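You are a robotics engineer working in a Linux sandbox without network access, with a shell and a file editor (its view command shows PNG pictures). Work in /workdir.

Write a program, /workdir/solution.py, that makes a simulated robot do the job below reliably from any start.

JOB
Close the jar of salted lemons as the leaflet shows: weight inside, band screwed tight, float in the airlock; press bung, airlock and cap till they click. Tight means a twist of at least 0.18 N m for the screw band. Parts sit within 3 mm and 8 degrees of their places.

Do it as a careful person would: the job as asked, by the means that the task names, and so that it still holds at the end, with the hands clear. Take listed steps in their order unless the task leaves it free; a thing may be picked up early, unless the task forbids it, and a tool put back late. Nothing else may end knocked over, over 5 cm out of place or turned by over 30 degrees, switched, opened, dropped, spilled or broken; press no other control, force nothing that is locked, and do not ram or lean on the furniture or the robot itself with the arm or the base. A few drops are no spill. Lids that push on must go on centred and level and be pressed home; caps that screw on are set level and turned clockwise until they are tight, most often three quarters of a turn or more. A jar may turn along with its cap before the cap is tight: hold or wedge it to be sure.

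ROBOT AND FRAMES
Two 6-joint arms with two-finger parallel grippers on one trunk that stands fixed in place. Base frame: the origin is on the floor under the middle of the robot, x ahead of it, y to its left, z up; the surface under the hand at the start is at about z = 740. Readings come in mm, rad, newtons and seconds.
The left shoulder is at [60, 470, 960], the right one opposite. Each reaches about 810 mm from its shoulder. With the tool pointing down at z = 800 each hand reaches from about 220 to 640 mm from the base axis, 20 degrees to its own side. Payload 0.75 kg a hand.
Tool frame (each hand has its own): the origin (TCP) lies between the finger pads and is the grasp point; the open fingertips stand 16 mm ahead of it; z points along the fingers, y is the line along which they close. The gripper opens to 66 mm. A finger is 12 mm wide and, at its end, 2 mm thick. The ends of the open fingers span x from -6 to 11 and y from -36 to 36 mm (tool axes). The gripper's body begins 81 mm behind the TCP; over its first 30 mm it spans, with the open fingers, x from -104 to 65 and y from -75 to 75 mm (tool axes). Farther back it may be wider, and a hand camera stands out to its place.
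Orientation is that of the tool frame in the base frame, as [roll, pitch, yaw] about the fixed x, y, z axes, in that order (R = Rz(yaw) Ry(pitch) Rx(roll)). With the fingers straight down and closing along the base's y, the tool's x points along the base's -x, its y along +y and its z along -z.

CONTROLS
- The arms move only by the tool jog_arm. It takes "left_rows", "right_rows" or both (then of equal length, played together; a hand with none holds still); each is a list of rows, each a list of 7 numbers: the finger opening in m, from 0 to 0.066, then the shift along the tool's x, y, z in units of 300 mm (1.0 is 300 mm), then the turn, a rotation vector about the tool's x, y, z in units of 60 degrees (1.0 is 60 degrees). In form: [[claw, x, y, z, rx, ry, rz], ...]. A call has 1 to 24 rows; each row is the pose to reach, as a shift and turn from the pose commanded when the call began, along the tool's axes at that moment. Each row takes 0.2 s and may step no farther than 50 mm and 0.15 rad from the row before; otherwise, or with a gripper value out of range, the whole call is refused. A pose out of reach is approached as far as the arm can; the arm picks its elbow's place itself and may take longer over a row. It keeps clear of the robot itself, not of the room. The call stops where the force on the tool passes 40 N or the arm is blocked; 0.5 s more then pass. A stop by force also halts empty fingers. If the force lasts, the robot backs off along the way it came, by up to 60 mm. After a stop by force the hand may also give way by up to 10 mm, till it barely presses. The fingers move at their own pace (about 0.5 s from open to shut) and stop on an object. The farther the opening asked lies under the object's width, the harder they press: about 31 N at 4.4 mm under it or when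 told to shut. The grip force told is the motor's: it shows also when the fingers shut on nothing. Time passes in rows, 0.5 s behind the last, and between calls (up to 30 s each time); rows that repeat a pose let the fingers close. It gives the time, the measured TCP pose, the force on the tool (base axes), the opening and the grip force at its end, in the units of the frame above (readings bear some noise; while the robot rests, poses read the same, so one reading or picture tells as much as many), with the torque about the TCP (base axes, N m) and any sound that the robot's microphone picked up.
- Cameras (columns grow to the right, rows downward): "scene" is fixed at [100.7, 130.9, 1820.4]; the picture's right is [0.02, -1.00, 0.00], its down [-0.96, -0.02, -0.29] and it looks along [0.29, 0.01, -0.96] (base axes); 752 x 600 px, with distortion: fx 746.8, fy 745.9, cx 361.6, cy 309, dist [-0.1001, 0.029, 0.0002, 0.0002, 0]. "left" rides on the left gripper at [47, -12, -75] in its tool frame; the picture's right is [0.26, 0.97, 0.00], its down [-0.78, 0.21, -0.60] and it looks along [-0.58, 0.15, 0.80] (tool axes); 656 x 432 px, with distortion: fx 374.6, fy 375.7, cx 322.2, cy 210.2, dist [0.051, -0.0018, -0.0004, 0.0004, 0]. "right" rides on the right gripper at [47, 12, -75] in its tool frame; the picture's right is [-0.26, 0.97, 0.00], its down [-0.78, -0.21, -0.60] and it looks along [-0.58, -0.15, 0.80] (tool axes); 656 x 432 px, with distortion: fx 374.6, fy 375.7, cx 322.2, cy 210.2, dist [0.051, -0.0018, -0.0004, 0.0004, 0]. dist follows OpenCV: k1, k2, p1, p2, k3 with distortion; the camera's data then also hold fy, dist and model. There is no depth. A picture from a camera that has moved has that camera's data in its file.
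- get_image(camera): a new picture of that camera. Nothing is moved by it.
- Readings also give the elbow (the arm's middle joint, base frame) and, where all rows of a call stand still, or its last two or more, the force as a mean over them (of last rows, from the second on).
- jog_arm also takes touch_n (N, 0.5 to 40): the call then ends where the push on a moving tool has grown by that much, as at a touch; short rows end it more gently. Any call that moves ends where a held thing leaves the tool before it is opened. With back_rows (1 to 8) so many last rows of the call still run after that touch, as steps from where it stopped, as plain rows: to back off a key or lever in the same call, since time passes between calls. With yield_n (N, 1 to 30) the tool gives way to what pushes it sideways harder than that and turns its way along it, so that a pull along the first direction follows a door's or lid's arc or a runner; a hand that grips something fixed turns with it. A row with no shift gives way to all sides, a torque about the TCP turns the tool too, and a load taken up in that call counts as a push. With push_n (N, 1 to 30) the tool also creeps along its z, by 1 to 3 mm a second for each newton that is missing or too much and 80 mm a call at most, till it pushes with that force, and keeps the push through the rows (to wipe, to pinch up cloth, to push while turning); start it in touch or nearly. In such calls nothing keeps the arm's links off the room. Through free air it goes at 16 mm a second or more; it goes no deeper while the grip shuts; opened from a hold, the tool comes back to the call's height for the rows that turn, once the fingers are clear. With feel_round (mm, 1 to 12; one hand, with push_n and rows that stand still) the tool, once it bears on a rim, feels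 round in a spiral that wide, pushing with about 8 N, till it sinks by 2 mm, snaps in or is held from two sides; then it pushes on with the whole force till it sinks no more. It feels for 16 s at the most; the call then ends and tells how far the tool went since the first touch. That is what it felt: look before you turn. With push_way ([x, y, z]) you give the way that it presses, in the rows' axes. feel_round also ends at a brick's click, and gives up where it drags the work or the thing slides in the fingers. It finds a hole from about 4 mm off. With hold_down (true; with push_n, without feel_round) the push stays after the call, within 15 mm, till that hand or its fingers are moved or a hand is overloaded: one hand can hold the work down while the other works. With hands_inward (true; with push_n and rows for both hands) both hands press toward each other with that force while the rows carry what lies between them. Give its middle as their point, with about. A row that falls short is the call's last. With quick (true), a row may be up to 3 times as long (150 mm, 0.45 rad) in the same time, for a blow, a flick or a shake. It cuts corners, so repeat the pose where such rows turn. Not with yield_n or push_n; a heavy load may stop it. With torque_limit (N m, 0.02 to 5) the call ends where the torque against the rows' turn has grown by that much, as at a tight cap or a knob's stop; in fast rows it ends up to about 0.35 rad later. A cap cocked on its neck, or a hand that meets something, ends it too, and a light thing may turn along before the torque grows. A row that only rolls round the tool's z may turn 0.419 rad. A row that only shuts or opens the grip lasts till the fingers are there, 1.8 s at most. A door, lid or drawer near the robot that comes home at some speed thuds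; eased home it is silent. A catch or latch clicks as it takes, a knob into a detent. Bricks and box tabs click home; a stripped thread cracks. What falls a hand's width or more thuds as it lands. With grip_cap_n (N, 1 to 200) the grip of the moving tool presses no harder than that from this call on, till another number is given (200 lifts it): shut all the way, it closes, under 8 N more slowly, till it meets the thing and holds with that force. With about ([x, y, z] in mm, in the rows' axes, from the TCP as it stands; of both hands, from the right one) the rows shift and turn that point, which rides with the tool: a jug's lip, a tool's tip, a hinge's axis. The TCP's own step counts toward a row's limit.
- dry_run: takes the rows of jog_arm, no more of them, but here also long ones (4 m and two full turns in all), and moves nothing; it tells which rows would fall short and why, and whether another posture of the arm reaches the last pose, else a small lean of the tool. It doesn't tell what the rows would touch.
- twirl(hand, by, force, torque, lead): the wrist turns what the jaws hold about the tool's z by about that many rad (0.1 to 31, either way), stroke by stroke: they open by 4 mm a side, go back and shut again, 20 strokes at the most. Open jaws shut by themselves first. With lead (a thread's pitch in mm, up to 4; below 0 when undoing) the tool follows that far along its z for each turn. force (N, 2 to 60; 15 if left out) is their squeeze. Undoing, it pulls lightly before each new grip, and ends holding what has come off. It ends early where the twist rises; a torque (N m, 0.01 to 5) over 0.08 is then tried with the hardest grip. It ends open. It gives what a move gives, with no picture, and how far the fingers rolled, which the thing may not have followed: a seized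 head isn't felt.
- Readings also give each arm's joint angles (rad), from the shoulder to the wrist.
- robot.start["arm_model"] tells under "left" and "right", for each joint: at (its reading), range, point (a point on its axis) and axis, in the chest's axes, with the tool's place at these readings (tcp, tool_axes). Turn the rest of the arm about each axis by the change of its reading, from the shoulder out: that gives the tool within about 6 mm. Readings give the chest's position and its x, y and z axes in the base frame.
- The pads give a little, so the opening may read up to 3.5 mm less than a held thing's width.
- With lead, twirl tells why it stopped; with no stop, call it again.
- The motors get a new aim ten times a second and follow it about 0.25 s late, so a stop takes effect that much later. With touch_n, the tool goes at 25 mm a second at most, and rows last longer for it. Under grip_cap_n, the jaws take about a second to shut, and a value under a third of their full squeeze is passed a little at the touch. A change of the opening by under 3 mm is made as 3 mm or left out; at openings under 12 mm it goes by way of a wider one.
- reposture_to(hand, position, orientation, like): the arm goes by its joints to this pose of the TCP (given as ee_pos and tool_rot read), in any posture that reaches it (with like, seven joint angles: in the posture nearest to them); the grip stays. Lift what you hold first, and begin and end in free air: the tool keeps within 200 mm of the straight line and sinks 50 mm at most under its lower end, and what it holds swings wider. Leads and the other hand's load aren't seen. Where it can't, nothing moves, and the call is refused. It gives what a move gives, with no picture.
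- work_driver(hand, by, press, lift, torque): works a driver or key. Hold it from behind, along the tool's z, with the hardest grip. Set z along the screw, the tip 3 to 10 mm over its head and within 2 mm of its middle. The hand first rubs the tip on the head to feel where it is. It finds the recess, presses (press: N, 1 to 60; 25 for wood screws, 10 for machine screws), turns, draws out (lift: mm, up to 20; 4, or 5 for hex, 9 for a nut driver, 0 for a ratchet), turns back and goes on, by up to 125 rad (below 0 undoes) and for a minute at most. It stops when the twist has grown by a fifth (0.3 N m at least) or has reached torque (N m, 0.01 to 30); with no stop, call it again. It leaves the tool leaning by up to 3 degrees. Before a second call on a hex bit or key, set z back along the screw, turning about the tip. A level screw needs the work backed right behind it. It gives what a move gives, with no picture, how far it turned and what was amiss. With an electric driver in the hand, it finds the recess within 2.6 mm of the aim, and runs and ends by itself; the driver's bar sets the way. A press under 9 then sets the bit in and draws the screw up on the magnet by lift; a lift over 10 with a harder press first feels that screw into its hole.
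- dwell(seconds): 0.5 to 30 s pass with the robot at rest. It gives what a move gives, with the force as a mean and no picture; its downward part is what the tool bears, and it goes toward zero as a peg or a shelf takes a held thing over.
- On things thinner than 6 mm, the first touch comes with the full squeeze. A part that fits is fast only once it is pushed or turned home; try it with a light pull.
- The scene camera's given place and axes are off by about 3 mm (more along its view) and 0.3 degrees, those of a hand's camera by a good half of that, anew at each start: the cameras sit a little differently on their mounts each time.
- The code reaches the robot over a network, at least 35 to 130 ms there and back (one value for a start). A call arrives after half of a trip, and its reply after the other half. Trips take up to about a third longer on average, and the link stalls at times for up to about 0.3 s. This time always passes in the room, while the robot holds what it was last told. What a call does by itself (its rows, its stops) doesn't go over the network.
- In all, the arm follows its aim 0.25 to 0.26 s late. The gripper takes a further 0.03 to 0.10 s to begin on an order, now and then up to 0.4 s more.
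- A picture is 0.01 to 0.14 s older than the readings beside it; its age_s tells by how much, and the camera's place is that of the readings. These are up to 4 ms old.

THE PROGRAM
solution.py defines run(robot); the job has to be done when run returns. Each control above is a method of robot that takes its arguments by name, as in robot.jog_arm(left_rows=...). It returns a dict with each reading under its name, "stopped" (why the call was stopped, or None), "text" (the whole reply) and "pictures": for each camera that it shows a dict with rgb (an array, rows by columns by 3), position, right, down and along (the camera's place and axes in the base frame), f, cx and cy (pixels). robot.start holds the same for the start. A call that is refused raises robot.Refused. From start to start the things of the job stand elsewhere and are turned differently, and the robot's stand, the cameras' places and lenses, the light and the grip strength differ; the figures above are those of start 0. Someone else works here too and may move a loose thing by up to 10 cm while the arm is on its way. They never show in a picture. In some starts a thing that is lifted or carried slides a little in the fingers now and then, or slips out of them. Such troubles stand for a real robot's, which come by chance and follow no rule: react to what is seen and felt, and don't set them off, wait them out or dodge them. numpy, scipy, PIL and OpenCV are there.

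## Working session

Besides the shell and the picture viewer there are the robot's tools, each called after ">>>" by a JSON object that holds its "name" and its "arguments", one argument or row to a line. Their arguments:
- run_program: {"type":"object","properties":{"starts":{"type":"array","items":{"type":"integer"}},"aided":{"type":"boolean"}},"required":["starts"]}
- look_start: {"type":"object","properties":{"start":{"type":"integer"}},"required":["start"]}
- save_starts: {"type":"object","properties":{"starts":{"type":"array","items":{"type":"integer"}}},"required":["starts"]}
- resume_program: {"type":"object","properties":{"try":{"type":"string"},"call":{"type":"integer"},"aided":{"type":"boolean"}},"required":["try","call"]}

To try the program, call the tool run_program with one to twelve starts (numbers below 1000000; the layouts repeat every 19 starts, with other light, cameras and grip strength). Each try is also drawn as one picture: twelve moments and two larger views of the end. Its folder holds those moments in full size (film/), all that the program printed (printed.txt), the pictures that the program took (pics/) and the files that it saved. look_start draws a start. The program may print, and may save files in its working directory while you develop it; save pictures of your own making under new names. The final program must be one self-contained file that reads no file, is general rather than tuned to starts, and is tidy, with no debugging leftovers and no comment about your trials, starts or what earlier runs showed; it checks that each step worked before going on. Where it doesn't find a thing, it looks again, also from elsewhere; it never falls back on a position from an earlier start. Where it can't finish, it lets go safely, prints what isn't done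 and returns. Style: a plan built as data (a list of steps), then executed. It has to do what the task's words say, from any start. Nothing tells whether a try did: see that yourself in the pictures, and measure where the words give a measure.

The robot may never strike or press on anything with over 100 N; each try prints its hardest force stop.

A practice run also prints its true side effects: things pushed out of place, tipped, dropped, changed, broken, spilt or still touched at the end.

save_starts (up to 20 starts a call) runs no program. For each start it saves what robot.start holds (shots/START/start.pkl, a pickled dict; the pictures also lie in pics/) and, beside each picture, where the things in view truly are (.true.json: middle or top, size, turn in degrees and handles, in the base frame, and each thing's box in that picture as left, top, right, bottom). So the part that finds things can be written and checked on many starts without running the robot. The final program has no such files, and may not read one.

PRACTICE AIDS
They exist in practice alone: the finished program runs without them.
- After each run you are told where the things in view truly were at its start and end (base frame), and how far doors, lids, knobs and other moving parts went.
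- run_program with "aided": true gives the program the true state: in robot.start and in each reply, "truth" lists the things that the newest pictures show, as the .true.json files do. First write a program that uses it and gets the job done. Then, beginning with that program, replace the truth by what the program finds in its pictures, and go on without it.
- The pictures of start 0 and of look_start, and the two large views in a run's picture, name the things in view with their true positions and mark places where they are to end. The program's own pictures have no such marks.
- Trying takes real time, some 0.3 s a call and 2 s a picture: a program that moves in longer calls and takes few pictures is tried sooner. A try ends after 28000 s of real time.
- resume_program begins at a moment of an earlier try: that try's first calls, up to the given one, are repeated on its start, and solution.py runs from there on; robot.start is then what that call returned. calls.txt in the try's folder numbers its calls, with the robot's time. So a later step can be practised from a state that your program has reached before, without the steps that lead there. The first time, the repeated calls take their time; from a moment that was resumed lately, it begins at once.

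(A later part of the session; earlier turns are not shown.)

```bash
cd /workdir && cat dev/src/70_motion.py dev/src/75_grasp.py dev/src/80_work.py
```

```text
# ---------------------------------------------------------------- moving

def hand_spheres(opening):
    """Rows (x, y, z, radius) that stand for a hand in its tool frame, the fingertips first."""
    rows = [(x, side * (opening / 2 + y), 16 - back, 0.5 + 0.1 * back)
            for back in (0, 7, 15, 25, 38, 52, 66) for side in (1, -1)
            for x in (8 + 0.19 * back, -2 - 0.34 * back) for y in (0.05 * back, 1.9 + 0.4 * back)]
    rows += [(x, y, -88, 18) for x in (-14, 14) for y in (-64, -32, 0, 32, 64)]
    rows += [(x, y, z, 20) for x, z in ((-92, -104), (-66, -104), (-92, -128), (53, -82)) for y in (-12, 12)]
    rows += [(0, 0, z, 42) for z in (-125, -160, -200)]
    return np.array(rows)


def clearance(room, parts, hand, q, world, opening, load=None):
    """The least gap between an arm, with the (shape, pose in the tool frame) that it holds, and all else."""
    tool, _, joints = chain(hand, q + world.offsets(hand))
    spheres = hand_spheres(opening)
    if load is not None:
        shape, pose = load
        a = np.arange(10) * np.pi / 5
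        rims = [np.c_[r * np.cos(a), r * np.sin(a), z - shape.height / 2 + 0 * a]
                for r, *ends in shape.bulk for z in ends]
        rims = carry(shape.facing(pose), np.vstack(rims))
        spheres = np.vstack([spheres, np.c_[rims, np.ones(len(rims))]])
    points = carry(world.base(hand), np.vstack([carry(tool, spheres[:, :3]), np.linspace(joints[2], joints[3], 6)]))
    radii = np.r_[spheres[:, 3], [42] * 6]
    over_table = (points[:, 2] - TABLE - radii) * np.where(radii < 3, 10, 1)
    return min((room.distance(points, parts) - radii).min(), over_table.min())


def strain(q):
    """How awkward a posture is; infinite if it's out of range."""
    margin = np.minimum(q - JOINT_LOW, JOINT_HIGH - q)
    if margin.min() < 0.1 or q[2] < 0.5:
        return np.inf
    return ((ramp(1 - margin / 0.45) ** 2).sum() + 3 * ramp((1 - q[2]) / 0.5) ** 2
            + 4 * ramp(1 - abs(q[4]) / 0.45) ** 2 + 0.15 * q[3] ** 2 + 0.05 * q[5] ** 2)


class Arm:
    """Moves an arm to true poses, allowing for the sag and the friction of its joints."""

    def __init__(self, robot, world, hand):
        self.robot, self.world, self.hand = robot, world, hand
        self.opening = OPEN
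        self.read(robot.start)
        self.aim = self.q

    def read(self, reply):
        self.q = read_joints(reply, self.hand)
        self.width = reply[self.hand + "_gripper_width"]
        self.reply = reply
        if reply.get("stopped"):
            self.aim = self.q

    @property
    def tool(self):
        return self.world.tool(self.hand, self.q)

    def nearest(self, tool, q):
        """The posture for a tool pose that follows on from q, or None if that's out of range."""
        options = [q + wrap(option - q) for option in self.world.postures(self.hand, tool)]
        best = min(options, key=lambda option: np.abs(option - q).sum(), default=None)
        return best if options and (best > JOINT_LOW + 0.02).all() and (best < JOINT_HIGH - 0.02).all() else None

    def aims(self, path):
        """The joint commands that lead the arm through these postures."""
        before, aims = self.q, []
        mean, half = joint_lag(self.hand, before)
        drag = np.clip(self.aim - before - mean, -1.5 * half, 1.5 * half)
        for q in path:
            mean, half = joint_lag(self.hand, q)
            drag = np.where(q - before > 0.0006, np.maximum(drag, 0.85 * half), drag)
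            drag = np.where(q - before < -0.0006, np.minimum(drag, -0.85 * half), drag)
            aims.append(q + mean + drag)
            before = q
        return aims

    def play(self, aims, **options):
        """Sends joint commands as rows, with more rows in between where they lie far apart."""
        steps, last = [], self.aim
        for aim in aims:
            change = inverse(chain(self.hand, last)[0]) @ chain(self.hand, aim)[0]
            count = 1 + int(max(np.linalg.norm(change[:3, 3]) / 40, np.linalg.norm(turn_vector(change[:3, :3])) / 0.13))
            steps += list(np.linspace(last, aim, count + 1)[1:])
            last = aim
        for first in range(0, len(steps), 24):
            origin, rows = inverse(chain(self.hand, self.aim)[0]), []
            for self.aim in steps[first:first + 24]:
                change = origin @ chain(self.hand, self.aim)[0]
                rows.append([self.opening / 1000, *(change[:3, 3] / 300), *(turn_vector(change[:3, :3]) * 3 / np.pi)])
            self.read(self.robot.jog_arm(**{self.hand + "_rows": np.array(rows).tolist()}, **options))
            if self.reply["stopped"]:
                break
        return self.reply

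    def path(self, goal, pace):
        """Postures along the straight way to a tool pose, at most pace mm apart."""
        start, q, path = self.tool, self.q, []
        shift, rotation = goal[:3, 3] - start[:3, 3], turn_vector(goal[:3, :3] @ start[:3, :3].T)
        count = 1 + int(max(np.linalg.norm(shift) / pace, np.linalg.norm(rotation) / 0.1))
        for share in np.linspace(0, 1, count + 1)[1:]:
            q = self.nearest(swing(share * rotation, start[:3, 3], share * shift) @ start, q)
            if q is None:
                raise Setback("the arm doesn't reach there")
            path.append(q)
        return path

    def miss(self, goal):
        return carry(self.tool, FINGERTIP) - carry(goal, FINGERTIP)

    def move(self, goal, pace=8.0):
        """Goes straight to a tool pose. Returns by how much it stays off."""
        aims = self.aims(self.path(goal, pace))
        if self.play(aims + aims[-1:])["stopped"]:
            raise Setback(self.reply["stopped"])
        return self.miss(goal)

    def home_in(self, goal, tolerance):
        """Corrects until the fingertips are within the tolerance, mostly by the joints with little friction."""
        miss = self.move(goal)
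        for _ in range(8):
            if np.hypot(*miss[:2]) > 3.5 or abs(miss[2]) > 2.5:
                miss = self.move(goal)
            elif np.hypot(*miss[:2]) > tolerance:
                j = jacobian(self.hand, self.q) * [1, 0, 0, 1, 1, 0]
                j = (j[:3] + np.cross(j[3:].T, self.tool[:3, :3] @ FINGERTIP).T)[:2]
                self.play(self.aims([self.q - j.T @ np.linalg.solve(j @ j.T + 40 ** 2 * np.eye(2), miss[:2])]) * 2)
                miss = self.miss(goal)

    def lower(self, goal):
        """Goes down to a tool pose, and asks for more if it stays short. Returns by how much it still does."""
        short = self.move(goal, 4)[2]
        if short > 1.5:
            self.move(raised(goal, -min(short, 3)), 4)
        return self.miss(goal)[2]

    def swing_to(self, q, splits=3):
        """Goes to a posture by the joints, in shorter legs if the robot refuses the whole way."""
        aim = self.aims([q])[0]
        tool = chain(self.hand, aim)[0]
        try:
            reply = self.robot.reposture_to(
                hand=self.hand, position=tool[:3, 3].tolist(), like=np.insert(aim, 2, 0).tolist(),
                orientation=Rotation.from_matrix(tool[:3, :3]).as_euler("xyz").tolist())
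        except self.robot.Refused as refusal:
            if not splits:
                raise Setback(f"the arm finds no way ({refusal})") from refusal
            for stop in ((self.q + q) / 2, q):
                self.swing_to(stop, splits - 1)
            return
        self.aim = aim
        self.read(reply)
        if reply["stopped"]:
            raise Setback(reply["stopped"])

    def grip(self, opening, **options):
        if opening != self.opening:
            self.opening = opening
            self.play([self.aim] * 3, **options)

    def give(self, q, force, point):
        """The extra joint commands that make a point of the hand push with this force."""
        lever = point - self.world.tool(self.hand, q)[:3, 3]
        return jacobian(self.hand, q).T @ np.r_[force, np.cross(lever, force)] / 1000 / STIFFNESS

    def press(self, goal, force, point):
        """Pushes a point straight down, with a force that would be left if the tool reached the goal."""
        q = self.nearest(goal, self.q)
        aim = q + joint_lag(self.hand, q)[0] + self.give(q, -force * UP, point)
        return self.play([*np.linspace(self.aim, aim, 7)[1:], aim])


# ---------------------------------------------------------------- choosing a grasp

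PINCH = np.array([3.0, 0.0, 12.0])  # the point of the tool frame that lies on a held part's axis
BLOCKED = 10.0  # the cost of a stance in which the arm would touch something

# A part is this wide between the fingers, whose tips stay above the floor (a height over its foot).
# The leans are angles between the fingers and its axis, in degrees; some grips can't seat the part.
Grip = namedtuple("Grip", "width floor leans force seats", defaults=[200, True])
FROM_ABOVE = tuple(range(-48, 49, 8))
FROM_THE_SIDE = (-60, -70, -80, -90)

Stance = namedtuple("Stance", "cost hand grip lean heading q opening")


def grasp(shape, pose, grip, lean, heading):
    """The tool frame that holds a part in this pose."""
    side = np.cross(UP, pose[3:]) if abs(pose[5]) < 0.9 else np.cross(pose[3:], [1.0, 0, 0])
    axes = np.c_[np.cross(unit(side), pose[3:]), unit(side), pose[3:]] @ tool_axes(heading, lean)
    return frame(axes, shape.point(pose, grip.floor + 6 + 3 * abs(np.sin(lean))) - axes @ PINCH)


def best_stance(world, room, parts, hand, shape, pose, grip, lean, rise):
    """The best way for a hand to hold a part in a pose at this lean and rise by that much, or None."""
    options = []
    for heading in np.arange(36) * np.pi / 18:
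        tool = grasp(shape, pose, grip, lean, heading)
        if tool[2, 2] < 0.1:
            for pair in zip(world.postures(hand, tool), world.postures(hand, raised(tool, rise))):
                if np.abs(pair[1] - pair[0]).max() < 0.6:
                    options += [(max(map(strain, pair)) + extra, heading, pair, min(grip.width + spare, OPEN))
                                for spare, extra in ((16, 0.0), (9, 1.0))]
    best = None
    for cost, heading, pair, opening in sorted(options, key=lambda option: option[0]):
        if cost >= (best.cost if best else BLOCKED):
            break
        gap = min(clearance(room, parts, hand, q, world, opening) for q in pair)
        cost += 3 * max(0, 1 - gap / 12) ** 2 + BLOCKED * (gap < 0)
        if best is None or cost < best.cost:
            best = Stance(cost, hand, grip, lean, heading, pair[0], opening)
    return best


def effort(stance):
    """A stance's cost, and more for slanting fingers where upright ones are best."""
    return stance.cost + (stance.grip.leans is FROM_ABOVE) * (stance.lean / 0.5) ** 2


def best_transfer(takes, puts):
    """Of two lists of stances, the best pair with the same hold on the part: (cost, take, put)."""
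    pairs = [(effort(take) + put.cost, take, put) for take in takes for put in puts if take[1:4] == put[1:4]]
    return min(pairs, key=lambda pair: pair[0], default=(np.inf, None, None))


# ---------------------------------------------------------------- looking and moving about

# Tool poses for the left hand, mirrored for the right: x, y, z, heading and lean.
PARK = (270, 440, 1040, -0.3, 0.0)
LOOKOUTS = [(350, 330, 980, 0.0, -0.1), (320, 120, 980, 0.0, -0.1), (300, 200, 970, -0.9, 0.1),
            (500, 260, 990, -1.8, 0.0)]

Load = namedtuple("Load", "shape pose arm stance")  # the pose is in the tool frame


class Workplace:
    """The robot at the table: what it knows, how it looks and how it gets about."""

    def __init__(self, robot):
        self.robot = robot
        self.world = World(robot.start)
        self.arms = {hand: Arm(robot, self.world, hand) for hand in SIDE}
        self.room = None
        self.load = None

    def view(self, camera, data):
        if camera == "scene":
            return View(camera, None, Picture(data))
        arm = self.arms[camera]
        return View(camera, arm.q, Picture(data, self.world.mount(camera), arm.width))

    def look(self, camera):
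        return self.view(camera, self.robot.get_image(camera=camera)["pictures"][camera])

    def carried(self, arm):
        """The shape that an arm carries and its pose in the tool frame, or None."""
        return self.load[:2] if self.load and self.load.arm is arm else None

    def others(self, view, shape):
        """What may hide a part in a view."""
        others = self.world.in_view(view, shape)
        if self.carried(self.arms.get(view.camera)):
            others.append((self.load.shape, carry_pose(inverse(view.picture.mount), self.load.pose)))
        return others

    def in_sight(self, view, shape):
        """The share of a part's outline that should show in a view."""
        pose = self.world.predict(view, shape)[0]
        return view.picture.outline(shape, pose, self.others(view, shape))[4] if pose[2] > 40 else 0.0

    def measure(self, view, shape, doubts):
        """Measures a part within one of these doubts of where it's believed to be. Returns the sighting."""
        if self.in_sight(view, shape) < 0.2:
            return None
        pose, covariance = self.world.predict(view, shape)
        sighting = view.picture.recognise(shape, [(pose, 2 * covariance + doubt) for doubt in doubts],
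                                          self.others(view, shape))
        if sighting:
            self.world.add(view, shape, sighting)
        return sighting

    def inspect(self, arm, shapes, slack=1.0):
        """Measures parts from where a hand is. Returns the view and the parts that it shows."""
        view, seen = self.look(arm.hand), []
        self.world.unsettle([arm.hand], np.repeat([0.001, 0.0, 0.3, 0.0], [6, 3, 3, 6]))
        for shape in shapes:
            if self.measure(view, shape, [spread(0.5 if seen else slack, 0.02)]):
                seen.append(shape)
                self.world.solve((6, 3))
        self.world.learn()
        return view, seen

    def lookout(self, hand, place, rise=0):
        x, y, z, heading, lean = place
        tool = frame(tool_axes(heading * SIDE[hand], lean), [x, y * SIDE[hand], z + rise])
        return min(self.world.postures(hand, tool), key=lambda q: abs(q[3]))

    def survey(self):
        """Finds the parts and the furnishings, and calibrates the arms."""
        for hand, arm in self.arms.items():
            arm.swing_to(self.lookout(hand, PARK))
        views = [self.look("scene")]
        for hand, arm in self.arms.items():
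            for place in LOOKOUTS:
                arm.swing_to(self.lookout(hand, place))
                views.append(self.look(hand))
            arm.swing_to(self.lookout(hand, PARK))
        self.take_stock(views)

    def take_stock(self, views):
        world = self.world
        calibrate(world, views)
        for shape in SHAPES:
            if shape not in world.placed:
                agree(world, shape, [search(world, shape, view, shape.rests[:1]) for view in views], 12)
                world.solve()
        world.sightings = []
        for view, shape in product(views, world.placed):
            self.measure(view, shape, [spread(1.5, 0.02)])
        world.learn()
        self.room = Room(world, views)

    def search_from(self, arm, q, shape):
        self.take_turn(arm.hand).grip(OPEN)
        self.travel(arm, q)
        return search(self.world, shape, self.look(arm.hand), shape.rests)

    def outlooks(self, spot):
        """Two arms and postures from which a hand's camera has a spot in full view, from different sides."""
        options = []
        for arm, heading, lean in product(self.arms.values(), np.arange(8) * np.pi / 4, (-0.6, -0.3, 0, 0.3, 0.6)):
            axes = tool_axes(heading, lean)
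            for q in self.world.postures(arm.hand, frame(axes, spot - axes @ [-30, 0, 110])):
                if strain(q) < 4 and self.gap(arm, q) > 20:
                    options.append((strain(q) + lean ** 2, heading, arm, q))
        options.sort(key=lambda option: option[0])
        others = [option for option in options if np.cos(option[1] - options[0][1]) < 0.5]
        return [option[2:] for option in options[:1] + others[:1]]

    def seek(self, shape):
        """Searches the table for a part from more and more places, and goes close to what looks like it."""
        world = self.world
        arms = sorted(self.arms.values(), key=lambda arm: -SIDE[arm.hand] * world.pose(shape)[1])
        places = [(arm, self.lookout(arm.hand, place, 25)) for arm, place in product(arms, LOOKOUTS)
                  if not self.carried(arm)]
        for arm in arms:
            self.park(arm)
        found = [search(world, shape, self.look("scene"), shape.rests)]
        while True:
            if agree(world, shape, found, 12, 0.04 if places else 0.01):
                if shape is JAR:
                    break
                spot = world.pose(shape)[:3].copy()
                world.remove(shape)
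                if agree(world, shape, [self.search_from(*outlook, shape) for outlook in self.outlooks(spot)], 12):
                    break
                found = [(view, [s for s in sightings if np.linalg.norm(
                    on_the_table(shape, world.camera(view)[0], s.pose)[:3] - spot) > 25]) for view, sightings in found]
            elif places:
                found.append(self.search_from(*places.pop(0), shape))
            else:
                raise Setback(f"the {shape.name} isn't to be seen")
        world.learn()

    def gap(self, arm, q):
        return clearance(self.room, self.world.parts(), arm.hand, q, self.world, arm.width, self.carried(arm))

    def above(self, arm, q, height):
        """A posture this much higher, drawn towards the shoulder if need be."""
        tool = self.world.tool(arm.hand, q)
        for inward in (0.0, 0.1, 0.2, 0.3):
            shift = height * UP + inward * (shoulder(arm.hand) - tool[:3, 3]) * [1, 1, 0]
            higher = arm.nearest(frame(origin=shift) @ tool, q)
            if higher is not None and strain(higher) < np.inf and np.abs(higher - q).max() < 1.5:
                return higher
        return q

    def travel(self, arm, goal):
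        """Goes to a posture by the shortest of some ways that keeps off the table and clear of everything."""
        def lifted(q, extra):
            height = extra + max(0, TABLE + 105 - self.world.tool(arm.hand, q)[2, 3])
            return [self.above(arm, q, height)] if height > 10 else []

        def worst(a, b):
            """The least gap on a leg; at its own ends the way needn't be any clearer than they are."""
            stops = np.linspace(a, b, 4 + int(np.abs(b - a) @ [30, 30, 25, 12, 12, 8]))
            return min(self.gap(arm, q) + sum(excuse * ramp(1 - np.linalg.norm(q - end) / 0.3) for end, excuse in ends)
                       for q in stops)

        if goal is None:
            raise Setback("the arm doesn't reach there")
        ends, best = [(q, max(0, 25 - self.gap(arm, q))) for q in (arm.q, goal)], (-np.inf,)
        for first, second in sorted(product((0, 60, 130, 220), repeat=2), key=sum):
            way = lifted(arm.q, first) + lifted(goal, second) + [goal]
            least = min(worst(a, b) for a, b in zip([arm.q] + way, way))
            if least > best[0]:
                best = least, way
            if least > 20:
                break
        for q in best[1]:
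            arm.swing_to(q)
        return best[0]

    def park(self, arm):
        q = self.lookout(arm.hand, PARK)
        if np.abs(q - arm.q).max() > 0.1:
            self.travel(arm, q)

    def take_turn(self, hand):
        """Gets the other arm out of the way and gives this one."""
        for arm in self.arms.values():
            if arm.hand != hand:
                self.park(arm)
        return self.arms[hand]

    def vantage(self, arm, tool, q, shapes):
        """A posture near a tool pose from which the hand's camera sees these parts well."""
        view, best = self.view(arm.hand, self.robot.start["pictures"][arm.hand]), (-np.inf, None)
        options = [(np.linalg.norm(shift) / 150 + 2 * nod, frame(origin=shift) @ tool @ frame(turn_y(nod)))
                   for shift in product((-80, -40, 0, 40, 80), (-80, -40, 0, 40, 80), (0, 30)) for nod in (0, 0.3, 0.6)]
        for cost, pose in sorted(options, key=lambda option: option[0]):
            near = arm.nearest(pose, q)
            if -cost > best[0] and near is not None and strain(near) < 6:
                score = np.log(np.mean([self.in_sight(view._replace(q=near), shape) for shape in shapes]) + 0.01) - cost
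                if score > best[0] and self.gap(arm, near) > 10:
                    best = score, near
        return best[1]
```

```bash
cd /workdir && cat dev/src/83_hands.py dev/src/85_job.py
```

```text
# ---------------------------------------------------------------- taking parts and setting them down

GRIPS = {WEIGHT: [Grip(14, 9.5, FROM_ABOVE)],
         LID: [Grip(25, 8.5, FROM_ABOVE)],
         BAND: [Grip(58.5, 2.0, FROM_ABOVE)],
         BUNG: [Grip(23, 9.5, FROM_ABOVE, force=6)],
         CUP: [Grip(32, 22.0, FROM_THE_SIDE), Grip(32, 32.0, FROM_THE_SIDE), Grip(8, -2.2, (115, -115), seats=False)],
         FLOAT: [Grip(18, 22.0, FROM_ABOVE)],
         CAP: [Grip(38.7, 1.0, FROM_ABOVE)]}


class Hands(Workplace):
    """Handling of loose parts."""

    def stances(self, shape, pose, grips, rise, left_out=(), hands=SIDE):
        parts = self.world.parts(shape, *left_out)
        found = [best_stance(self.world, self.room, parts, hand, shape, pose, grip, np.radians(lean), rise)
                 for hand, grip in product(hands, grips) for lean in grip.leans]
        return [stance for stance in found if stance]

    def stances_as_held(self, pose, rise, left_out=()):
        """The stance, if there is one, that brings the load to a pose with the hold that it has."""
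        shape, _, arm, held = self.load
        stance = best_stance(self.world, self.room, self.world.parts(*left_out), arm.hand, shape, pose,
                             held.grip, held.lean, rise)
        return [stance] if stance else []

    def confirm(self, arm, shape, company):
        """Measures a part from close by, and forgets its place if it isn't there."""
        world = self.world
        view = self.inspect(arm, company, 2.0)[0]
        pose = world.pose(shape).copy()
        sighting = self.measure(view, shape, [spread(2, 0.02), spread(5, 0.13)])
        if not sighting:
            world.remove(shape)
            raise Setback(f"the {shape.name} isn't where it was")
        world.unsettle([shape], [2, 2, 0, 0.1, 0.1, 0] if abs(pose[5]) < 0.9 else [2, 2, 0, 0, 0, 0])
        world.learn()

    def take_hold(self, shape, stance, company=()):
        """Looks at a part from close by and closes the fingers on it. Returns the load that it makes."""
        arm, world = self.take_turn(stance.hand), self.world

        def goal():
            return grasp(shape, world.pose(shape), stance.grip, stance.lean, stance.heading)

        pose = world.pose(shape)
        rise = pose[2] + shape.depth(np.arccos(np.clip(-pose[5], -1, 1))) + 12 - carry(goal(), FINGERTIP)[2]
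        arm.grip(stance.opening)
        self.travel(arm, arm.nearest(raised(goal(), rise + 10), stance.q))
        for height in (rise, rise - 4):
            arm.move(raised(goal(), height))
            self.confirm(arm, shape, company)
        arm.home_in(raised(goal(), rise - 7), 1.2)
        arm.move(raised(goal(), 4))
        if arm.lower(goal()) > 3:
            raise Setback("the fingers are in touch with something")
        pose = carry_pose(inverse(arm.tool), world.pose(shape)) * [1, 0, 1, 1, 0, 1]
        arm.grip(0.0, grip_cap_n=stance.grip.force)
        load = Load(shape, np.r_[pose[:3], unit(pose[3:])], arm, stance)
        if not self.holds(load):
            raise Setback(f"the fingers didn't get the {shape.name}")
        return load

    @staticmethod
    def holds(load):
        return 0.6 * load.stance.grip.width - 1 < load.arm.width < load.stance.grip.width + 2

    def pick(self, shape, stance, company=()):
        self.load = self.take_hold(shape, stance, company)
        self.world.remove(shape)
        arm = self.load.arm
        arm.move(raised(arm.tool, 35))
        self.measure_load(self.look(arm.hand))

    def measure_load(self, view):
        """Measures how the load sits in the fingers, where it may have slid or swung."""
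        shape, pose, arm, stance = self.load
        if not self.holds(self.load):
            raise Setback(f"the {shape.name} has slipped out")
        to_camera = inverse(view.picture.mount)
        shape = shape.squashed(to_camera[:3, 1], min(1.0, (arm.width + 2) / stance.grip.width))
        both = np.kron(np.eye(2), to_camera[:3, :3])
        sighting = view.picture.recognise(shape, [
            (carry_pose(to_camera, pose), both @ np.diag(np.square([shift, 0.7, shift, tilt, 0.03, tilt])) @ both.T)
            for shift, tilt in ((1.5, 0.08), (4, 0.2))])
        if sighting:
            self.load = self.load._replace(pose=carry_pose(view.picture.mount, sighting.pose))

    def holding_at(self, stance, target):
        """The tool frame, as near to the stance as may be, that brings the load to the target pose."""
        planned = grasp(self.load.shape, target, stance.grip, stance.lean, stance.heading)[:3, :3]
        axis = planned @ self.load.pose[3:]
        normal = np.cross(axis, target[3:])
        axes = turn(unit(normal) * np.arctan2(np.linalg.norm(normal), axis @ target[3:])) @ planned
        return frame(axes, target[:3] - axes @ self.load.pose[:3])

    def let_go(self, load, rise):
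        arm = load.arm
        arm.move(arm.tool)
        arm.grip(min(OPEN, max(12.0, load.stance.grip.width + 8)))
        self.load = None
        arm.move(raised(arm.tool, rise))

    def free_spots(self, shape):
        """Some places on the table with room round them and within easy reach, the best first."""
        cells = GRID[::5, ::5].reshape(-1, 2)
        room = self.room.distance(np.c_[cells, np.full(len(cells), TABLE + 10)], self.world.parts(shape))
        room = np.minimum(room, self.room.inland[::5, ::5].ravel() - 20) - shape.size
        score = np.where(room > 10, np.minimum(room, 45) - 0.1 * np.linalg.norm(cells - [400, 0], axis=1), -np.inf)
        for _ in range(10):
            if score.max() > -np.inf:
                spot = cells[score.argmax()]
                score[np.linalg.norm(cells - spot, axis=1) < 50] = -np.inf
                yield spot

    def set_down(self, onward=lambda pose: 0.0):
        """Sets the load on the table, where the cost of taking it onward is low."""
        shape, _, arm, _ = self.load
        best = (np.inf,)
        for tilt, spot in product(shape.rests, list(self.free_spots(shape))):
            poses = [shape.resting(*spot, tilt, heading)
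                     for heading in np.arange(8 if np.sin(tilt) > 0.1 else 1) * np.pi / 4]
            options = [(stance.cost, stance, pose) for pose in poses for stance in self.stances_as_held(pose, 40)]
            cost, stance, pose = min(options, key=lambda option: option[0], default=(np.inf, None, None))
            if cost < min(best[0], BLOCKED):
                best = min(best, (cost + min(onward(pose), BLOCKED), stance, pose), key=lambda option: option[0])
            if best[0] < 4:
                break
        if best[0] == np.inf:
            raise Setback(f"there's no room for the {shape.name}")
        _, stance, pose = best
        self.travel(arm, arm.nearest(raised(self.holding_at(stance, pose), 30), stance.q))
        self.measure_load(self.look(arm.hand))
        arm.move(raised(self.holding_at(stance, pose), 6))
        arm.move(self.holding_at(stance, pose), 2)
        self.world.place(shape, carry_pose(arm.tool, self.load.pose), [3, 3, 1, 0.05, 0.05, 0.05])
        self.let_go(self.load, 30)


# ---------------------------------------------------------------- the job

Step = namedtuple("Step", "action shape")
PLAN = [Step("place", WEIGHT), Step("place", LID), Step("place", BAND), Step("screw", BAND),
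        Step("place", BUNG), Step("press", BUNG), Step("place", CUP), Step("press", CUP),
        Step("place", FLOAT), Step("place", CAP), Step("press", CAP)]
ATTEMPTS = 8

# Heights of a part's foot over the table: where it can first touch on its way down, where the fingers
# leave it, where it then rests, and where it ends. Fingertips that press it home stand a span apart.
Seat = namedtuple("Seat", "onto entry leave rest home span", defaults=[None])
SEATS = {WEIGHT: Seat(JAR, 134.0, 114.0, 105.3, 105.3),
         LID: Seat(JAR, 134.0, 128.2, 129.0, 129.0),
         BAND: Seat(JAR, 136.5, 128.0, 128.3, 122.4),
         BUNG: Seat(LID, 148.2, 140.2, 140.2, 139.0, 12.0),
         CUP: Seat(BUNG, 158.8, 145.0, 145.0, 143.5, 26.0),
         FLOAT: Seat(CUP, 205.3, 184.5, 170.0, 170.0),
         CAP: Seat(CUP, 205.3, 197.0, 197.5, 196.0, 20.0)}
LOOSE = (WEIGHT, FLOAT)  # these have play in their seats, and drop the last bit
PITCH = 5.0  # of the band's thread
TWIST = 0.33  # N m at which the band counts as tight


class Job(Hands):
    """The steps of the plan. The stack holds the parts on the jar, with the height of each one's foot."""

    def __init__(self, robot):
        super().__init__(robot)
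        self.stack = {JAR: 0.0}
        self.done = set()
        self.turned = 0.0

    def seat(self, shape, height):
        """The pose of a part on its way into its seat, with its foot at this height."""
        return np.r_[self.world.pose(SEATS[shape].onto)[:2], TABLE + height + shape.height / 2, UP]

    def pin(self, shape, height):
        """Notes that a part sits on the jar."""
        self.stack[shape] = height
        play = 3.0 if shape in LOOSE else 1.0
        self.world.place(shape, self.seat(shape, height), play * np.repeat([0.5, 0.005], 3), SEATS[shape].onto)

    def unpin(self, shape):
        self.stack.pop(shape, None)
        self.done.discard(Step("place", shape))

    def landmarks(self, *left_out):
        """The parts of the stack that can be seen, the plainest first."""
        shapes = (BAND, CUP, LID, JAR, BUNG) if LID in self.stack else (JAR, WEIGHT)
        return [shape for shape in shapes if shape in self.stack and shape not in left_out]

    def jostle(self):
        """Allows for the jar having been pushed a little."""
        self.world.unsettle(list(self.stack), [1.5, 1.5, 0, 0, 0, 0])

    def find_jar(self):
        if JAR not in self.world.placed:
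            for shape in self.stack:
                self.world.remove(shape)
            self.seek(JAR)
            for shape, height in list(self.stack.items())[1:]:
                self.pin(shape, height)

    def check_jar(self, arm, tool, q):
        """Measures the jar from near a tool pose, and forgets its place if it isn't there."""
        self.travel(arm, self.vantage(arm, tool, q, self.landmarks()[:2]))
        for _ in range(2):
            arm.move(raised(arm.tool, -3))
            if not self.inspect(arm, self.landmarks(), 2.0)[1]:
                self.world.remove(JAR)
                raise Setback("the jar isn't where it was")

    # ------------------------------------------------------------ placing

    def fetch(self, shape):
        """Picks up a part, by way of a better place if need be. Returns the stance for seating it."""
        seat = SEATS[shape]
        target, rise = self.seat(shape, seat.leave), seat.entry - seat.leave + 25
        grips = [grip for grip in GRIPS[shape] if grip.seats]
        if self.load:
            for put in self.stances_as_held(target, rise, self.stack):
                if put.cost < BLOCKED and put.grip.seats:
                    return put
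        puts = self.stances(shape, target, grips, rise, self.stack)

        def onward(pose):
            return best_transfer(self.stances(shape, pose, grips, 40), puts)[0]

        for _ in range(3):
            if self.load:
                self.set_down(onward)
            if shape not in self.world.placed:
                self.seek(shape)
            pose = self.world.pose(shape)
            beneath = self.landmarks() if pose[2] > TABLE + 80 else []
            takes = self.stances(shape, pose, GRIPS[shape], 40, beneath and self.stack)
            cost, take, put = best_transfer(takes, puts)
            if not takes:
                self.world.remove(shape)
                raise Setback(f"the {shape.name} is out of reach")
            self.pick(shape, take if cost < BLOCKED else min(takes, key=effort), beneath)
            if cost < BLOCKED:
                return put
        raise Setback(f"no hold on the {shape.name} suits its seat")

    def insert(self, shape, put):
        """Brings the load over its seat and lowers it in, trying again a little aside if it lands on the rim."""
        arm, seat = self.load.arm, SEATS[shape]

        def goal(height):
            return self.holding_at(put, self.seat(shape, height))

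        def come_close():
            arm.move(goal(seat.entry + 20))
            arm.move(goal(seat.entry + 8))
            view, seen = self.inspect(arm, self.landmarks())
            self.measure_load(view)
            return seen

        self.take_turn(arm.hand)
        self.check_jar(arm, goal(seat.entry + 30), put.q)
        for offset in [(0, 0), (0, 0), (1.2, 0), (-0.6, 1), (-0.6, -1), (0, 0)]:
            aside = frame(origin=[*offset, 0])
            if not come_close():
                self.check_jar(arm, goal(seat.entry + 30), put.q)
                come_close()
            arm.home_in(aside @ goal(seat.entry + 3), 0.7)
            arm.lower(aside @ goal(seat.entry - 6))
            self.measure_load(self.look(arm.hand))
            pose = carry_pose(arm.tool, self.load.pose)
            if shape.point(pose, 0)[2] + shape.radius * np.hypot(*pose[3:5]) / 2 < TABLE + seat.entry - 2.5:
                if shape in LOOSE:
                    arm.home_in(goal(seat.leave), 0.8)
                else:
                    arm.lower(goal(seat.leave))
                return
            self.jostle()
        arm.move(goal(seat.entry + 20))
        self.set_down()
        raise Setback(f"the {shape.name} doesn't go in")

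    def check_seat(self, arm, shape, low, high):
        """Checks that a part sits centred and level on the jar, with its foot between two heights."""
        world = self.world
        self.jostle()
        self.pin(shape, (low + high) / 2)
        arm.grip(OPEN)
        for rise in (0, 40):
            self.travel(arm, self.vantage(arm, raised(arm.tool, rise), arm.q, [shape]))
            view = self.inspect(arm, self.landmarks(shape), 2.0)[0]
            sighting = self.measure(view, shape, [spread(2, 0.05), spread(6, 0.15)])
            if sighting:
                break
        else:
            self.unpin(shape)
            world.remove(shape)
            raise Setback(f"the {shape.name} isn't on the jar")
        pose = carry_pose(world.camera(view)[0], sighting.pose)
        height, aside = pose[2] - TABLE - shape.height / 2, np.linalg.norm((pose - world.pose(JAR))[:2])
        if aside > 3 + (shape in LOOSE) or pose[5] < np.cos(np.radians(8)) or not low - 3 < height < high + 3:
            self.unpin(shape)
            world.place(shape, pose, [1, 1, 1, 0.03, 0.03, 0.03], JAR)
            raise Setback(f"the {shape.name} sits askew")
        self.pin(shape, np.clip(height, low, high))
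        world.add(view, shape, sighting)
        world.learn()
        return height, aside, np.degrees(np.arccos(pose[5]))

    def place(self, shape):
        """Puts a part in its seat; one that pushes on is pressed as far as the grip allows."""
        seat = SEATS[shape]
        self.insert(shape, self.fetch(shape))
        load = self.load
        if seat.span and self.push(load.arm, self.seat(shape, seat.home)[:3], min(22, 2 * load.stance.grip.force)):
            self.done.add(Step("press", shape))
        self.let_go(load, 30)
        self.check_seat(load.arm, shape, seat.home if seat.span else seat.rest,
                        seat.home if Step("press", shape) in self.done else seat.rest)

    # ------------------------------------------------------------ pressing

    @staticmethod
    def push(arm, point, most):
        """Presses a point down harder and harder. True if something clicks."""
        for force in np.arange(most, 7, -4)[::-1]:
            reply = arm.press(arm.tool, force, point)
            if any(sound in reply["text"].partition("heard:")[2] for sound in ("snap", "click")):
                return True
            if reply["stopped"]:
                break
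        return False

    def press(self, shape):
        """Presses on the top of a part with the fingertips until it clicks."""
        seat, world = SEATS[shape], self.world
        stances = self.stances(shape, world.pose(shape), [Grip(seat.span, shape.height, FROM_ABOVE)], 30, self.stack)
        if not stances:
            raise Setback(f"the {shape.name} is out of reach")
        stance = min(stances, key=lambda option: option.cost + (option.lean / 0.3) ** 2)
        arm = self.take_turn(stance.hand)
        axes, corner = tool_axes(stance.heading, stance.lean), FINGERTIP + [5 * np.sign(stance.lean), 0, 0]

        def goal(height):
            return frame(axes, shape.point(world.pose(shape), shape.height + height) - axes @ corner)

        arm.grip(OPEN)
        self.check_jar(arm, goal(25), stance.q)
        arm.grip(seat.span)
        arm.move(goal(15))
        arm.home_in(goal(4), 1.0)
        arm.move(goal(-1), 2)
        clicked = self.push(arm, carry(arm.tool, corner), 34)
        arm.move(raised(arm.tool, 25))
        self.check_seat(arm, shape, seat.home, seat.home if clicked else seat.rest)
        if not clicked:
            raise Setback(f"the {shape.name} hasn't clicked")

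    # ------------------------------------------------------------ screwing

    def turning_range(self, arm, tool, q, pivot, way):
        """How far a hand can go round the upright through the pivot, to 0.1 rad, and the posture there."""
        parts = self.world.parts(*self.stack)
        for count in range(70):
            tool = swing(0.1 * way * UP, pivot) @ tool
            pair = [arm.nearest(raised(tool, height), q) for height in (0, 35)]
            if (any(ahead is None or strain(ahead) > 4 for ahead in pair) or np.abs(pair[0] - q).max() > 0.3
                    or clearance(self.room, parts, arm.hand, pair[0], self.world, OPEN) < 8):
                break
            q = pair[0]
        return 0.1 * count, q

    def turning_stance(self, shape):
        """The stance from which a hand can best turn a part on the jar clockwise."""
        pose, options = self.world.pose(shape), []
        for stance in self.stances(shape, pose, GRIPS[shape], 35, self.stack):
            arm, tool = self.arms[stance.hand], grasp(shape, pose, *stance[2:5])
            (back, q), (ahead, _) = (self.turning_range(arm, tool, stance.q, pose[:3], way) for way in (1, -1))
            options.append(stance._replace(cost=effort(stance) + 2 / (back + ahead + 0.01),
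                                           heading=stance.heading + back, q=q))
        if not options:
            raise Setback(f"the {shape.name} is out of reach")
        return min(options, key=lambda option: option.cost)

    def twist(self, arm, pivot):
        """Turns clockwise as far as the arm can, pressing the jar down so that it stays. Returns the angle."""
        start, path = arm.tool, [arm.q]
        for angle in np.arange(0.1, self.turning_range(arm, start, arm.q, pivot, -1)[0] + 0.05, 0.1):
            path.append(arm.nearest(swing(-angle * UP, pivot, -angle * PITCH / 2 / np.pi * UP) @ start, path[-1]))
            if path[-1] is None:
                path.pop()
                break
        aims = [aim + arm.give(q, -10 * UP, pivot) for aim, q in zip(arm.aims(path), path)]
        arm.play(aims[:1] * 2)
        arm.play(aims[1:] + aims[-1:], torque_limit=TWIST)
        change = arm.tool[:3, :3] @ start[:3, :3].T
        return (0.3 - np.arctan2(change[1, 0], change[0, 0])) % (2 * np.pi) - 0.3

    def screw(self, shape):
        """Turns the band stroke by stroke until it is down and has twice withstood the twist."""
        seat, stance, withstood = SEATS[shape], self.turning_stance(shape), 0
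        while withstood < 2:
            if self.turned > 25:
                raise Setback(f"the {shape.name} doesn't get tight")
            load = self.take_hold(shape, stance, [LID])
            angle = self.twist(load.arm, self.world.pose(shape)[:3])
            withstood = withstood + 1 if "torque" in (load.arm.reply["stopped"] or "") else 0
            self.turned += max(angle, 0.2)
            self.jostle()
            self.pin(shape, max(seat.home, self.stack[shape] - angle * PITCH / 2 / np.pi))
            self.let_go(load, 25)
        self.check_seat(load.arm, shape, seat.home, seat.home)

    # ------------------------------------------------------------ working through the plan

    def recover(self):
        """Opens the hands that carry nothing and lifts both clear."""
        if self.load and not self.holds(self.load):
            self.load = None
        for arm in self.arms.values():
            if not self.carried(arm) and arm.opening == 0:
                arm.aim = arm.q + joint_lag(arm.hand, arm.q)[0]
                arm.grip(min(OPEN, arm.width + 12))
            if arm.tool[2, 3] < TABLE + 260:
                arm.move(self.world.tool(arm.hand, self.above(arm, arm.q, 70)))

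    def work(self):
        """Carries out the first step that isn't done, until none is left."""
        self.survey()
        attempts = Counter()
        while self.undone():
            step = self.undone()[0]
            attempts[step] += 1
            try:
                if attempts[step] > 1:
                    self.recover()
                self.find_jar()
                getattr(self, step.action)(step.shape)
                self.done.add(step)
            except Setback as setback:
                print(f"{step.action} the {step.shape.name}: {setback}")
                if attempts[step] == ATTEMPTS:
                    raise

    def undone(self):
        return [step for step in PLAN if step not in self.done]

    def withdraw(self):
        """Sets down what is still held and takes the hands clear."""
        self.recover()
        if self.load:
            self.set_down()
        for arm in self.arms.values():
            self.park(arm)


def run(robot):
    job = Job(robot)
    for task in (job.work, job.withdraw):
        try:
            task()
        except (Setback, robot.Refused) as failure:
            print(f"Giving up: {failure}")
    for step in job.undone():
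        print(f"Not done: {step.action} the {step.shape.name}")
```

```bash
cd /workdir && cat dev/harness.py dev/t9.py dev/tr.sh dev/build.py dev/ed.py; ls dev
```

```text
"""dev only: traces a Job, saves its state for resuming, draws overlays"""
import sys, os, pickle, time, glob, traceback, builtins; sys.path.insert(0,'/workdir/dev')
import sol; from sol import *
np.set_printoptions(precision=1,suppress=True,linewidth=200)
NAMES={'jar':'lemon jar','weight':'brown weight','lid':'white jar lid','float':'orange float','band':'screw band','bung':'red bung','airlock cup':'airlock cup','cap':'green airlock cap'}
class G: n=0; truth={}; job=None; tiles=[]; tracks=[]; log=[]; f=None; brief=[]
def log(*a):
    if G.f is None: G.f=open('trace.txt','w')
    print('#%d'%G.n,*a,file=G.f,flush=True)
def both(*a): log('!!',*a); print('#%d'%G.n,*a)
class Proxy:
    def __init__(s,r): s.r=r; s.start=r.start; s.Refused=r.Refused; s.note(r.start)
    def note(s,r):
        for t in r.get('truth') or []:
            old=G.truth.get(t['name']); G.truth[t['name']]=t
            held=G.job and G.job.load and NAMES[G.job.load.shape.name]
            if old and 'centre' in t and t['name']!=held:
                d=np.subtract(t['centre'],old['centre'])
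                if np.abs(d).max()>3: log('TRUE-MOVE',t['name'],old['centre'],'->',t['centre'])
    def __getattr__(s,k):
        f=getattr(s.r,k)
        def g(**kw):
            G.n+=1
            try: r=f(**kw)
            except s.r.Refused as e: log(k,'REFUSED',e); raise
            s.note(r); G.last=r
            extra=[l for l in r.get('text','').split('\n') if l and not l.startswith(('time_s','left_','right_','chest','truth','left joints','right joints','stopped in','stops so far')) and k!='get_image']
            if r.get('stopped') or extra: log('EVENT',k,(r.get('stopped') or '').replace('; the commanded pose is now the measured one',''),[e[:160] for e in extra])
            return r
        return g
def wrap_(cls,name,after=None,before=None):
    f=getattr(cls,name)
    def g(*a,**k):
        if before: before(*a,**k)
        r=f(*a,**k)
        if after: after(r,*a,**k)
        return r
    setattr(cls,name,staticmethod(g) if isinstance(cls.__dict__.get(name),staticmethod) else g)
def on_rec(r,pic,shape,exps,others=()):
    if not G.job or G.job.room is None: return
    exp,cov=exps[0]
    G.tracks.append(dict(n=G.n,shape=shape.name,exp=exp,cov=cov,exps=exps,squash=shape.squash,others=[(a.name,b) for a,b in others],mount=pic.mount,opening=pic.opening,r=r and tuple(r)))
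    R=pic.mount[:3,:3] if pic.mount is not None else np.eye(3)
    if r: log('  see %s q%.2f sh%.2f d'%(shape.name,r.quality,r.shown),R@(r.pose-exp)[:3],'tilt',np.degrees(R@(r.pose-exp)[3:]),'rng %d'%np.linalg.norm(r.pose[:3]))
    else: log('  see %s NONE'%shape.name)
wrap_(Picture,'recognise',on_rec)
wrap_(Arm,'move',lambda r,arm,goal,*a,**k: log('    move z%.1f off'%(carry(goal,FINGERTIP)[2]-TABLE),r,'F',np.array(arm.reply[arm.hand+'_ft_force'])))
wrap_(Arm,"lower",lambda r,arm,goal: log("    lower short %.1f"%r))
wrap_(Arm,'press',lambda r,arm,goal,f,pt: log('    press %d dz %.1f'%(f,(arm.tool-goal)[2,3]),'F',np.array(arm.reply[arm.hand+'_ft_force'])))
wrap_(Arm,'grip',lambda r,arm,w,**k: w<1 and log('  grip width %.1f'%arm.width))
wrap_(Workplace,'travel',lambda r,job,arm,q: log('  travel %s gap %.0f'%(arm.hand,r),q))
wrap_(Arm,'read',lambda r,arm,rep: G.log.append(dict(n=G.n,hand=arm.hand,aim=getattr(arm,'aim',None),q=arm.q,F=rep[arm.hand+'_ft_force'],M=rep[arm.hand+'_torque'],w=arm.width,stopped=rep.get('stopped'),held=G.job and G.job.load and G.job.load[0].name)))
def show(st): return st and '%s c%.1f w%d lean %d head %d open %d q%s'%(st.hand,st.cost,st.grip.width,round(np.degrees(st.lean)),round(np.degrees(st.heading)),st.opening,st.q)
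def cmp_truth(job):
    log('  est-truth',*['%s%s'%(sh.name[-4:],p[:3]-G.truth[NAMES[sh.name]]['centre']) for sh,p in job.world.parts() if NAMES[sh.name] in G.truth])
INIT=Job.__init__
wrap_(Job,'__init__',lambda r,job,robot: setattr(G,'job',job))
wrap_(Workplace,'survey',lambda r,job: (cmp_truth(job),log('SURVEY',len(job.room.blocks),'blocks; missing',[s.name for s in SHAPES if s not in job.world.placed])))
wrap_(Workplace,'seek',lambda r,job,sh: log('FOUND',sh.name,job.world.pose(sh),G.truth.get(NAMES[sh.name],{}).get('centre')),lambda job,sh: log('SEEK',sh.name))
wrap_(Hands,'take_hold',None,lambda job,sh,st,*a: log(' take',sh.name,show(st)))
wrap_(Hands,'set_down',lambda r,job,*a: log('SET-DOWN done'),lambda job,*a: log('SET-DOWN',job.load.shape.name))
wrap_(Job,'insert',None,lambda job,sh,st: log(' put',sh.name,show(st)))
wrap_(Job,'twist',lambda r,job,arm,p: log(' twist %.2f total %.2f'%(r,job.turned+r),'M',np.array(arm.reply[arm.hand+'_torque'])*100))
def on_seat(r,job,arm,sh,lo,hi):
    log('SEAT %s height %.1f aside %.1f tilt %.1f'%(sh.name,*r),G.truth.get(NAMES[sh.name],{}).get('centre'))
wrap_(Job,'check_seat',on_seat)
for act in ('place','press','screw'):
    wrap_(Job,act,lambda r,job,sh: cmp_truth(job),lambda job,sh,act=act: (save(job),log('STEP',act,sh.name)))
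sol.print=both
class Pk(pickle.Pickler):
    def persistent_id(s,o):
        if isinstance(o,Shape): return ('shape',o.name)
        if isinstance(o,Proxy): return ('robot',)
        if isinstance(o,Picture): return ('none',)
        if o is FROM_ABOVE: return ('above',)
def save(job,**extra):
    Pk(open('state_%d.pkl'%G.n,'wb')).dump((job,extra,G.truth))
def load(path,robot):
    class U(pickle.Unpickler):
        def persistent_load(s,p): return robot if p[0]=='robot' else None if p[0]=='none' else FROM_ABOVE if p[0]=='above' else next(a for a in SHAPES if a.name==p[1])
    job,extra,G.truth=U(open(path,'rb')).load(); G.n=int(path.split('_')[-1][:-4]); G.job=job; return job,extra
def finish():
    pickle.dump(G.tracks,open('tracks.pkl','wb')); pickle.dump(G.log,open('log.pkl','wb'))
def traced(robot,state=None):
    robot=Proxy(robot)
    try:
        if state:
            job,_=load(state,robot); robot.start=pickle.load(open('/workdir/shots/0/start.pkl','rb'))
            Job.survey=lambda s: None; Job.__init__=lambda s,r: None; Job.__new__=lambda c,*a: job
            fresh=object.__new__(Job); INIT(fresh,robot)
            for k,v in fresh.__dict__.items(): job.__dict__.setdefault(k,v)
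            for h,a in job.arms.items():
                for k,v in fresh.arms[h].__dict__.items(): a.__dict__.setdefault(k,v)
        sol.run(robot)
    except Exception: both(traceback.format_exc()[-700:])
    finally: finish(); log('END cpu %.0f'%time.process_time())
"""big overlay of tracks: run n..."""
from dv import *
import re,glob,json
from PIL import Image
def pics_of(run):
    calls=[l.split() for l in open(run+'/calls.txt') if l[0].isdigit()]
    files=sorted(glob.glob(run+'/pics/*.png'),key=lambda f:int(f.split('/')[-1].split('_')[0]))
    ns=[int(c[0]) for c in calls if c[3]=='get_image']
    return dict(zip(ns[::-1],files[::-1]))
def pic_of(f,t=dict(mount=None,opening=None)):
    d={k:np.array(v) if isinstance(v,list) else v for k,v in json.load(open(f[:-4]+'.json')).items()}; d['rgb']=np.array(Image.open(f))
    return Picture(d,t['mount'],t['opening'])
SH={s.name:s for s in SHAPES}
def shape_of(t):
    sh=copy(SH[t['shape']]); sh.squash=t.get('squash',np.eye(3)); return sh
def run_of(a):
    a,b=a.split(':') if ':' in a else (a,'*'); return glob.glob('/workdir/runs/%s_start%s'%(a,b))[0]
if __name__=='__main__':
  out=[]; S=440
  for arg in sys.argv[1:]:
    if arg[0]=='r': run=run_of(arg[1:]); P=pics_of(run); T=pickle.load(open(run+'/tracks.pkl','rb')); continue
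    if arg[0]=='p':
        im=np.array(Image.open(P[int(arg[1:])])); out.append(cv2.resize(im,(S,int(S*im.shape[0]/im.shape[1])),interpolation=cv2.INTER_AREA)); continue
    for t in T:
      if arg in (str(t['n']),'%d%s'%(t['n'],t['shape'][-3:])):
        pic=pic_of(P[t['n']],t); sh=shape_of(t); oth=[(SH[a],b) for a,b in t['others']]
        r=pic.track(sh,t['exp'],t['cov'],oth) if not t['r'] else Sighting(*t['r']); pose=r.pose if r else t['exp']
        u=pic.project(pose[:3]); rr=(sh.size*1.15+4)*pic.focal[0]/pose[2]; k=S/2/rr
        im=cv2.warpAffine(pic.rgb,np.array([[k,0,S/2-k*u[0]],[0,k,S/2-k*u[1]]]),(S,S),flags=cv2.INTER_CUBIC)
        for ps,c in ((t['exp'],(0,255,0)),(pose,(255,0,255))):
          for p in pic.outline(sh,ps,oth)[1]: cv2.circle(im,tuple(np.round(((p-u)*k+S/2)*16).astype(int)),14,c,-1,cv2.LINE_AA,4)
        cv2.putText(im,'#%d %s %s'%(t['n'],sh.name,r and '%.2f'%r.quality),(2,16),0,.6,(255,255,0),2); out.append(im)
  sheet(out,min(len(out),3 if len(out) in(3,5,6,9) else 4),'/workdir/tmp/v.png')
#!/bin/bash
# summary of traces: tr.sh RUNPREFIX
for d in /workdir/runs/$1*; do echo "== $(basename $d)"; grep -E '!!|SEAT|SEEK|FOUND|SET-DOWN |TRUE-MOVE|EVENT|END' $d/trace.txt | grep -v "TRUE-MOVE.*, [89][0-9][0-9].0\]$" | cut -c1-170; done
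import glob,sys
src=''.join(open(f).read() for f in sorted(glob.glob('/workdir/dev/src/[0-9]*.py'))).rstrip()+'\n'
open('/workdir/dev/sol.py','w').write(src)
if 'final' in sys.argv: open('/workdir/solution.py','w').write(src)
def sub(f,a,b):
    p='/workdir/dev/src/'+f; s=open(p).read(); assert s.count(a)==1,(f,s.count(a),a); open(p,'w').write(s.replace(a,b))
def between(f,a,b,new):
    p='/workdir/dev/src/'+f; s=open(p).read(); i=s.index(a); k=s.index(b,i); open(p,'w').write(s[:i]+new+s[k:])
__pycache__
ba.py
build.py
data.py
dv.py
ed.py
harness.py
kin.py
mv.py
old
sheet.py
sol.py
src
t10.py
t11.py
t12.py
t13.py
t14.py
t15.py
t2.py
t3.py
t4.py
t5.py
t6.py
t7.py
t8.py
t9.py
t_search.py
t_stock.py
tr.sh
vis.py
wrapper.py
```

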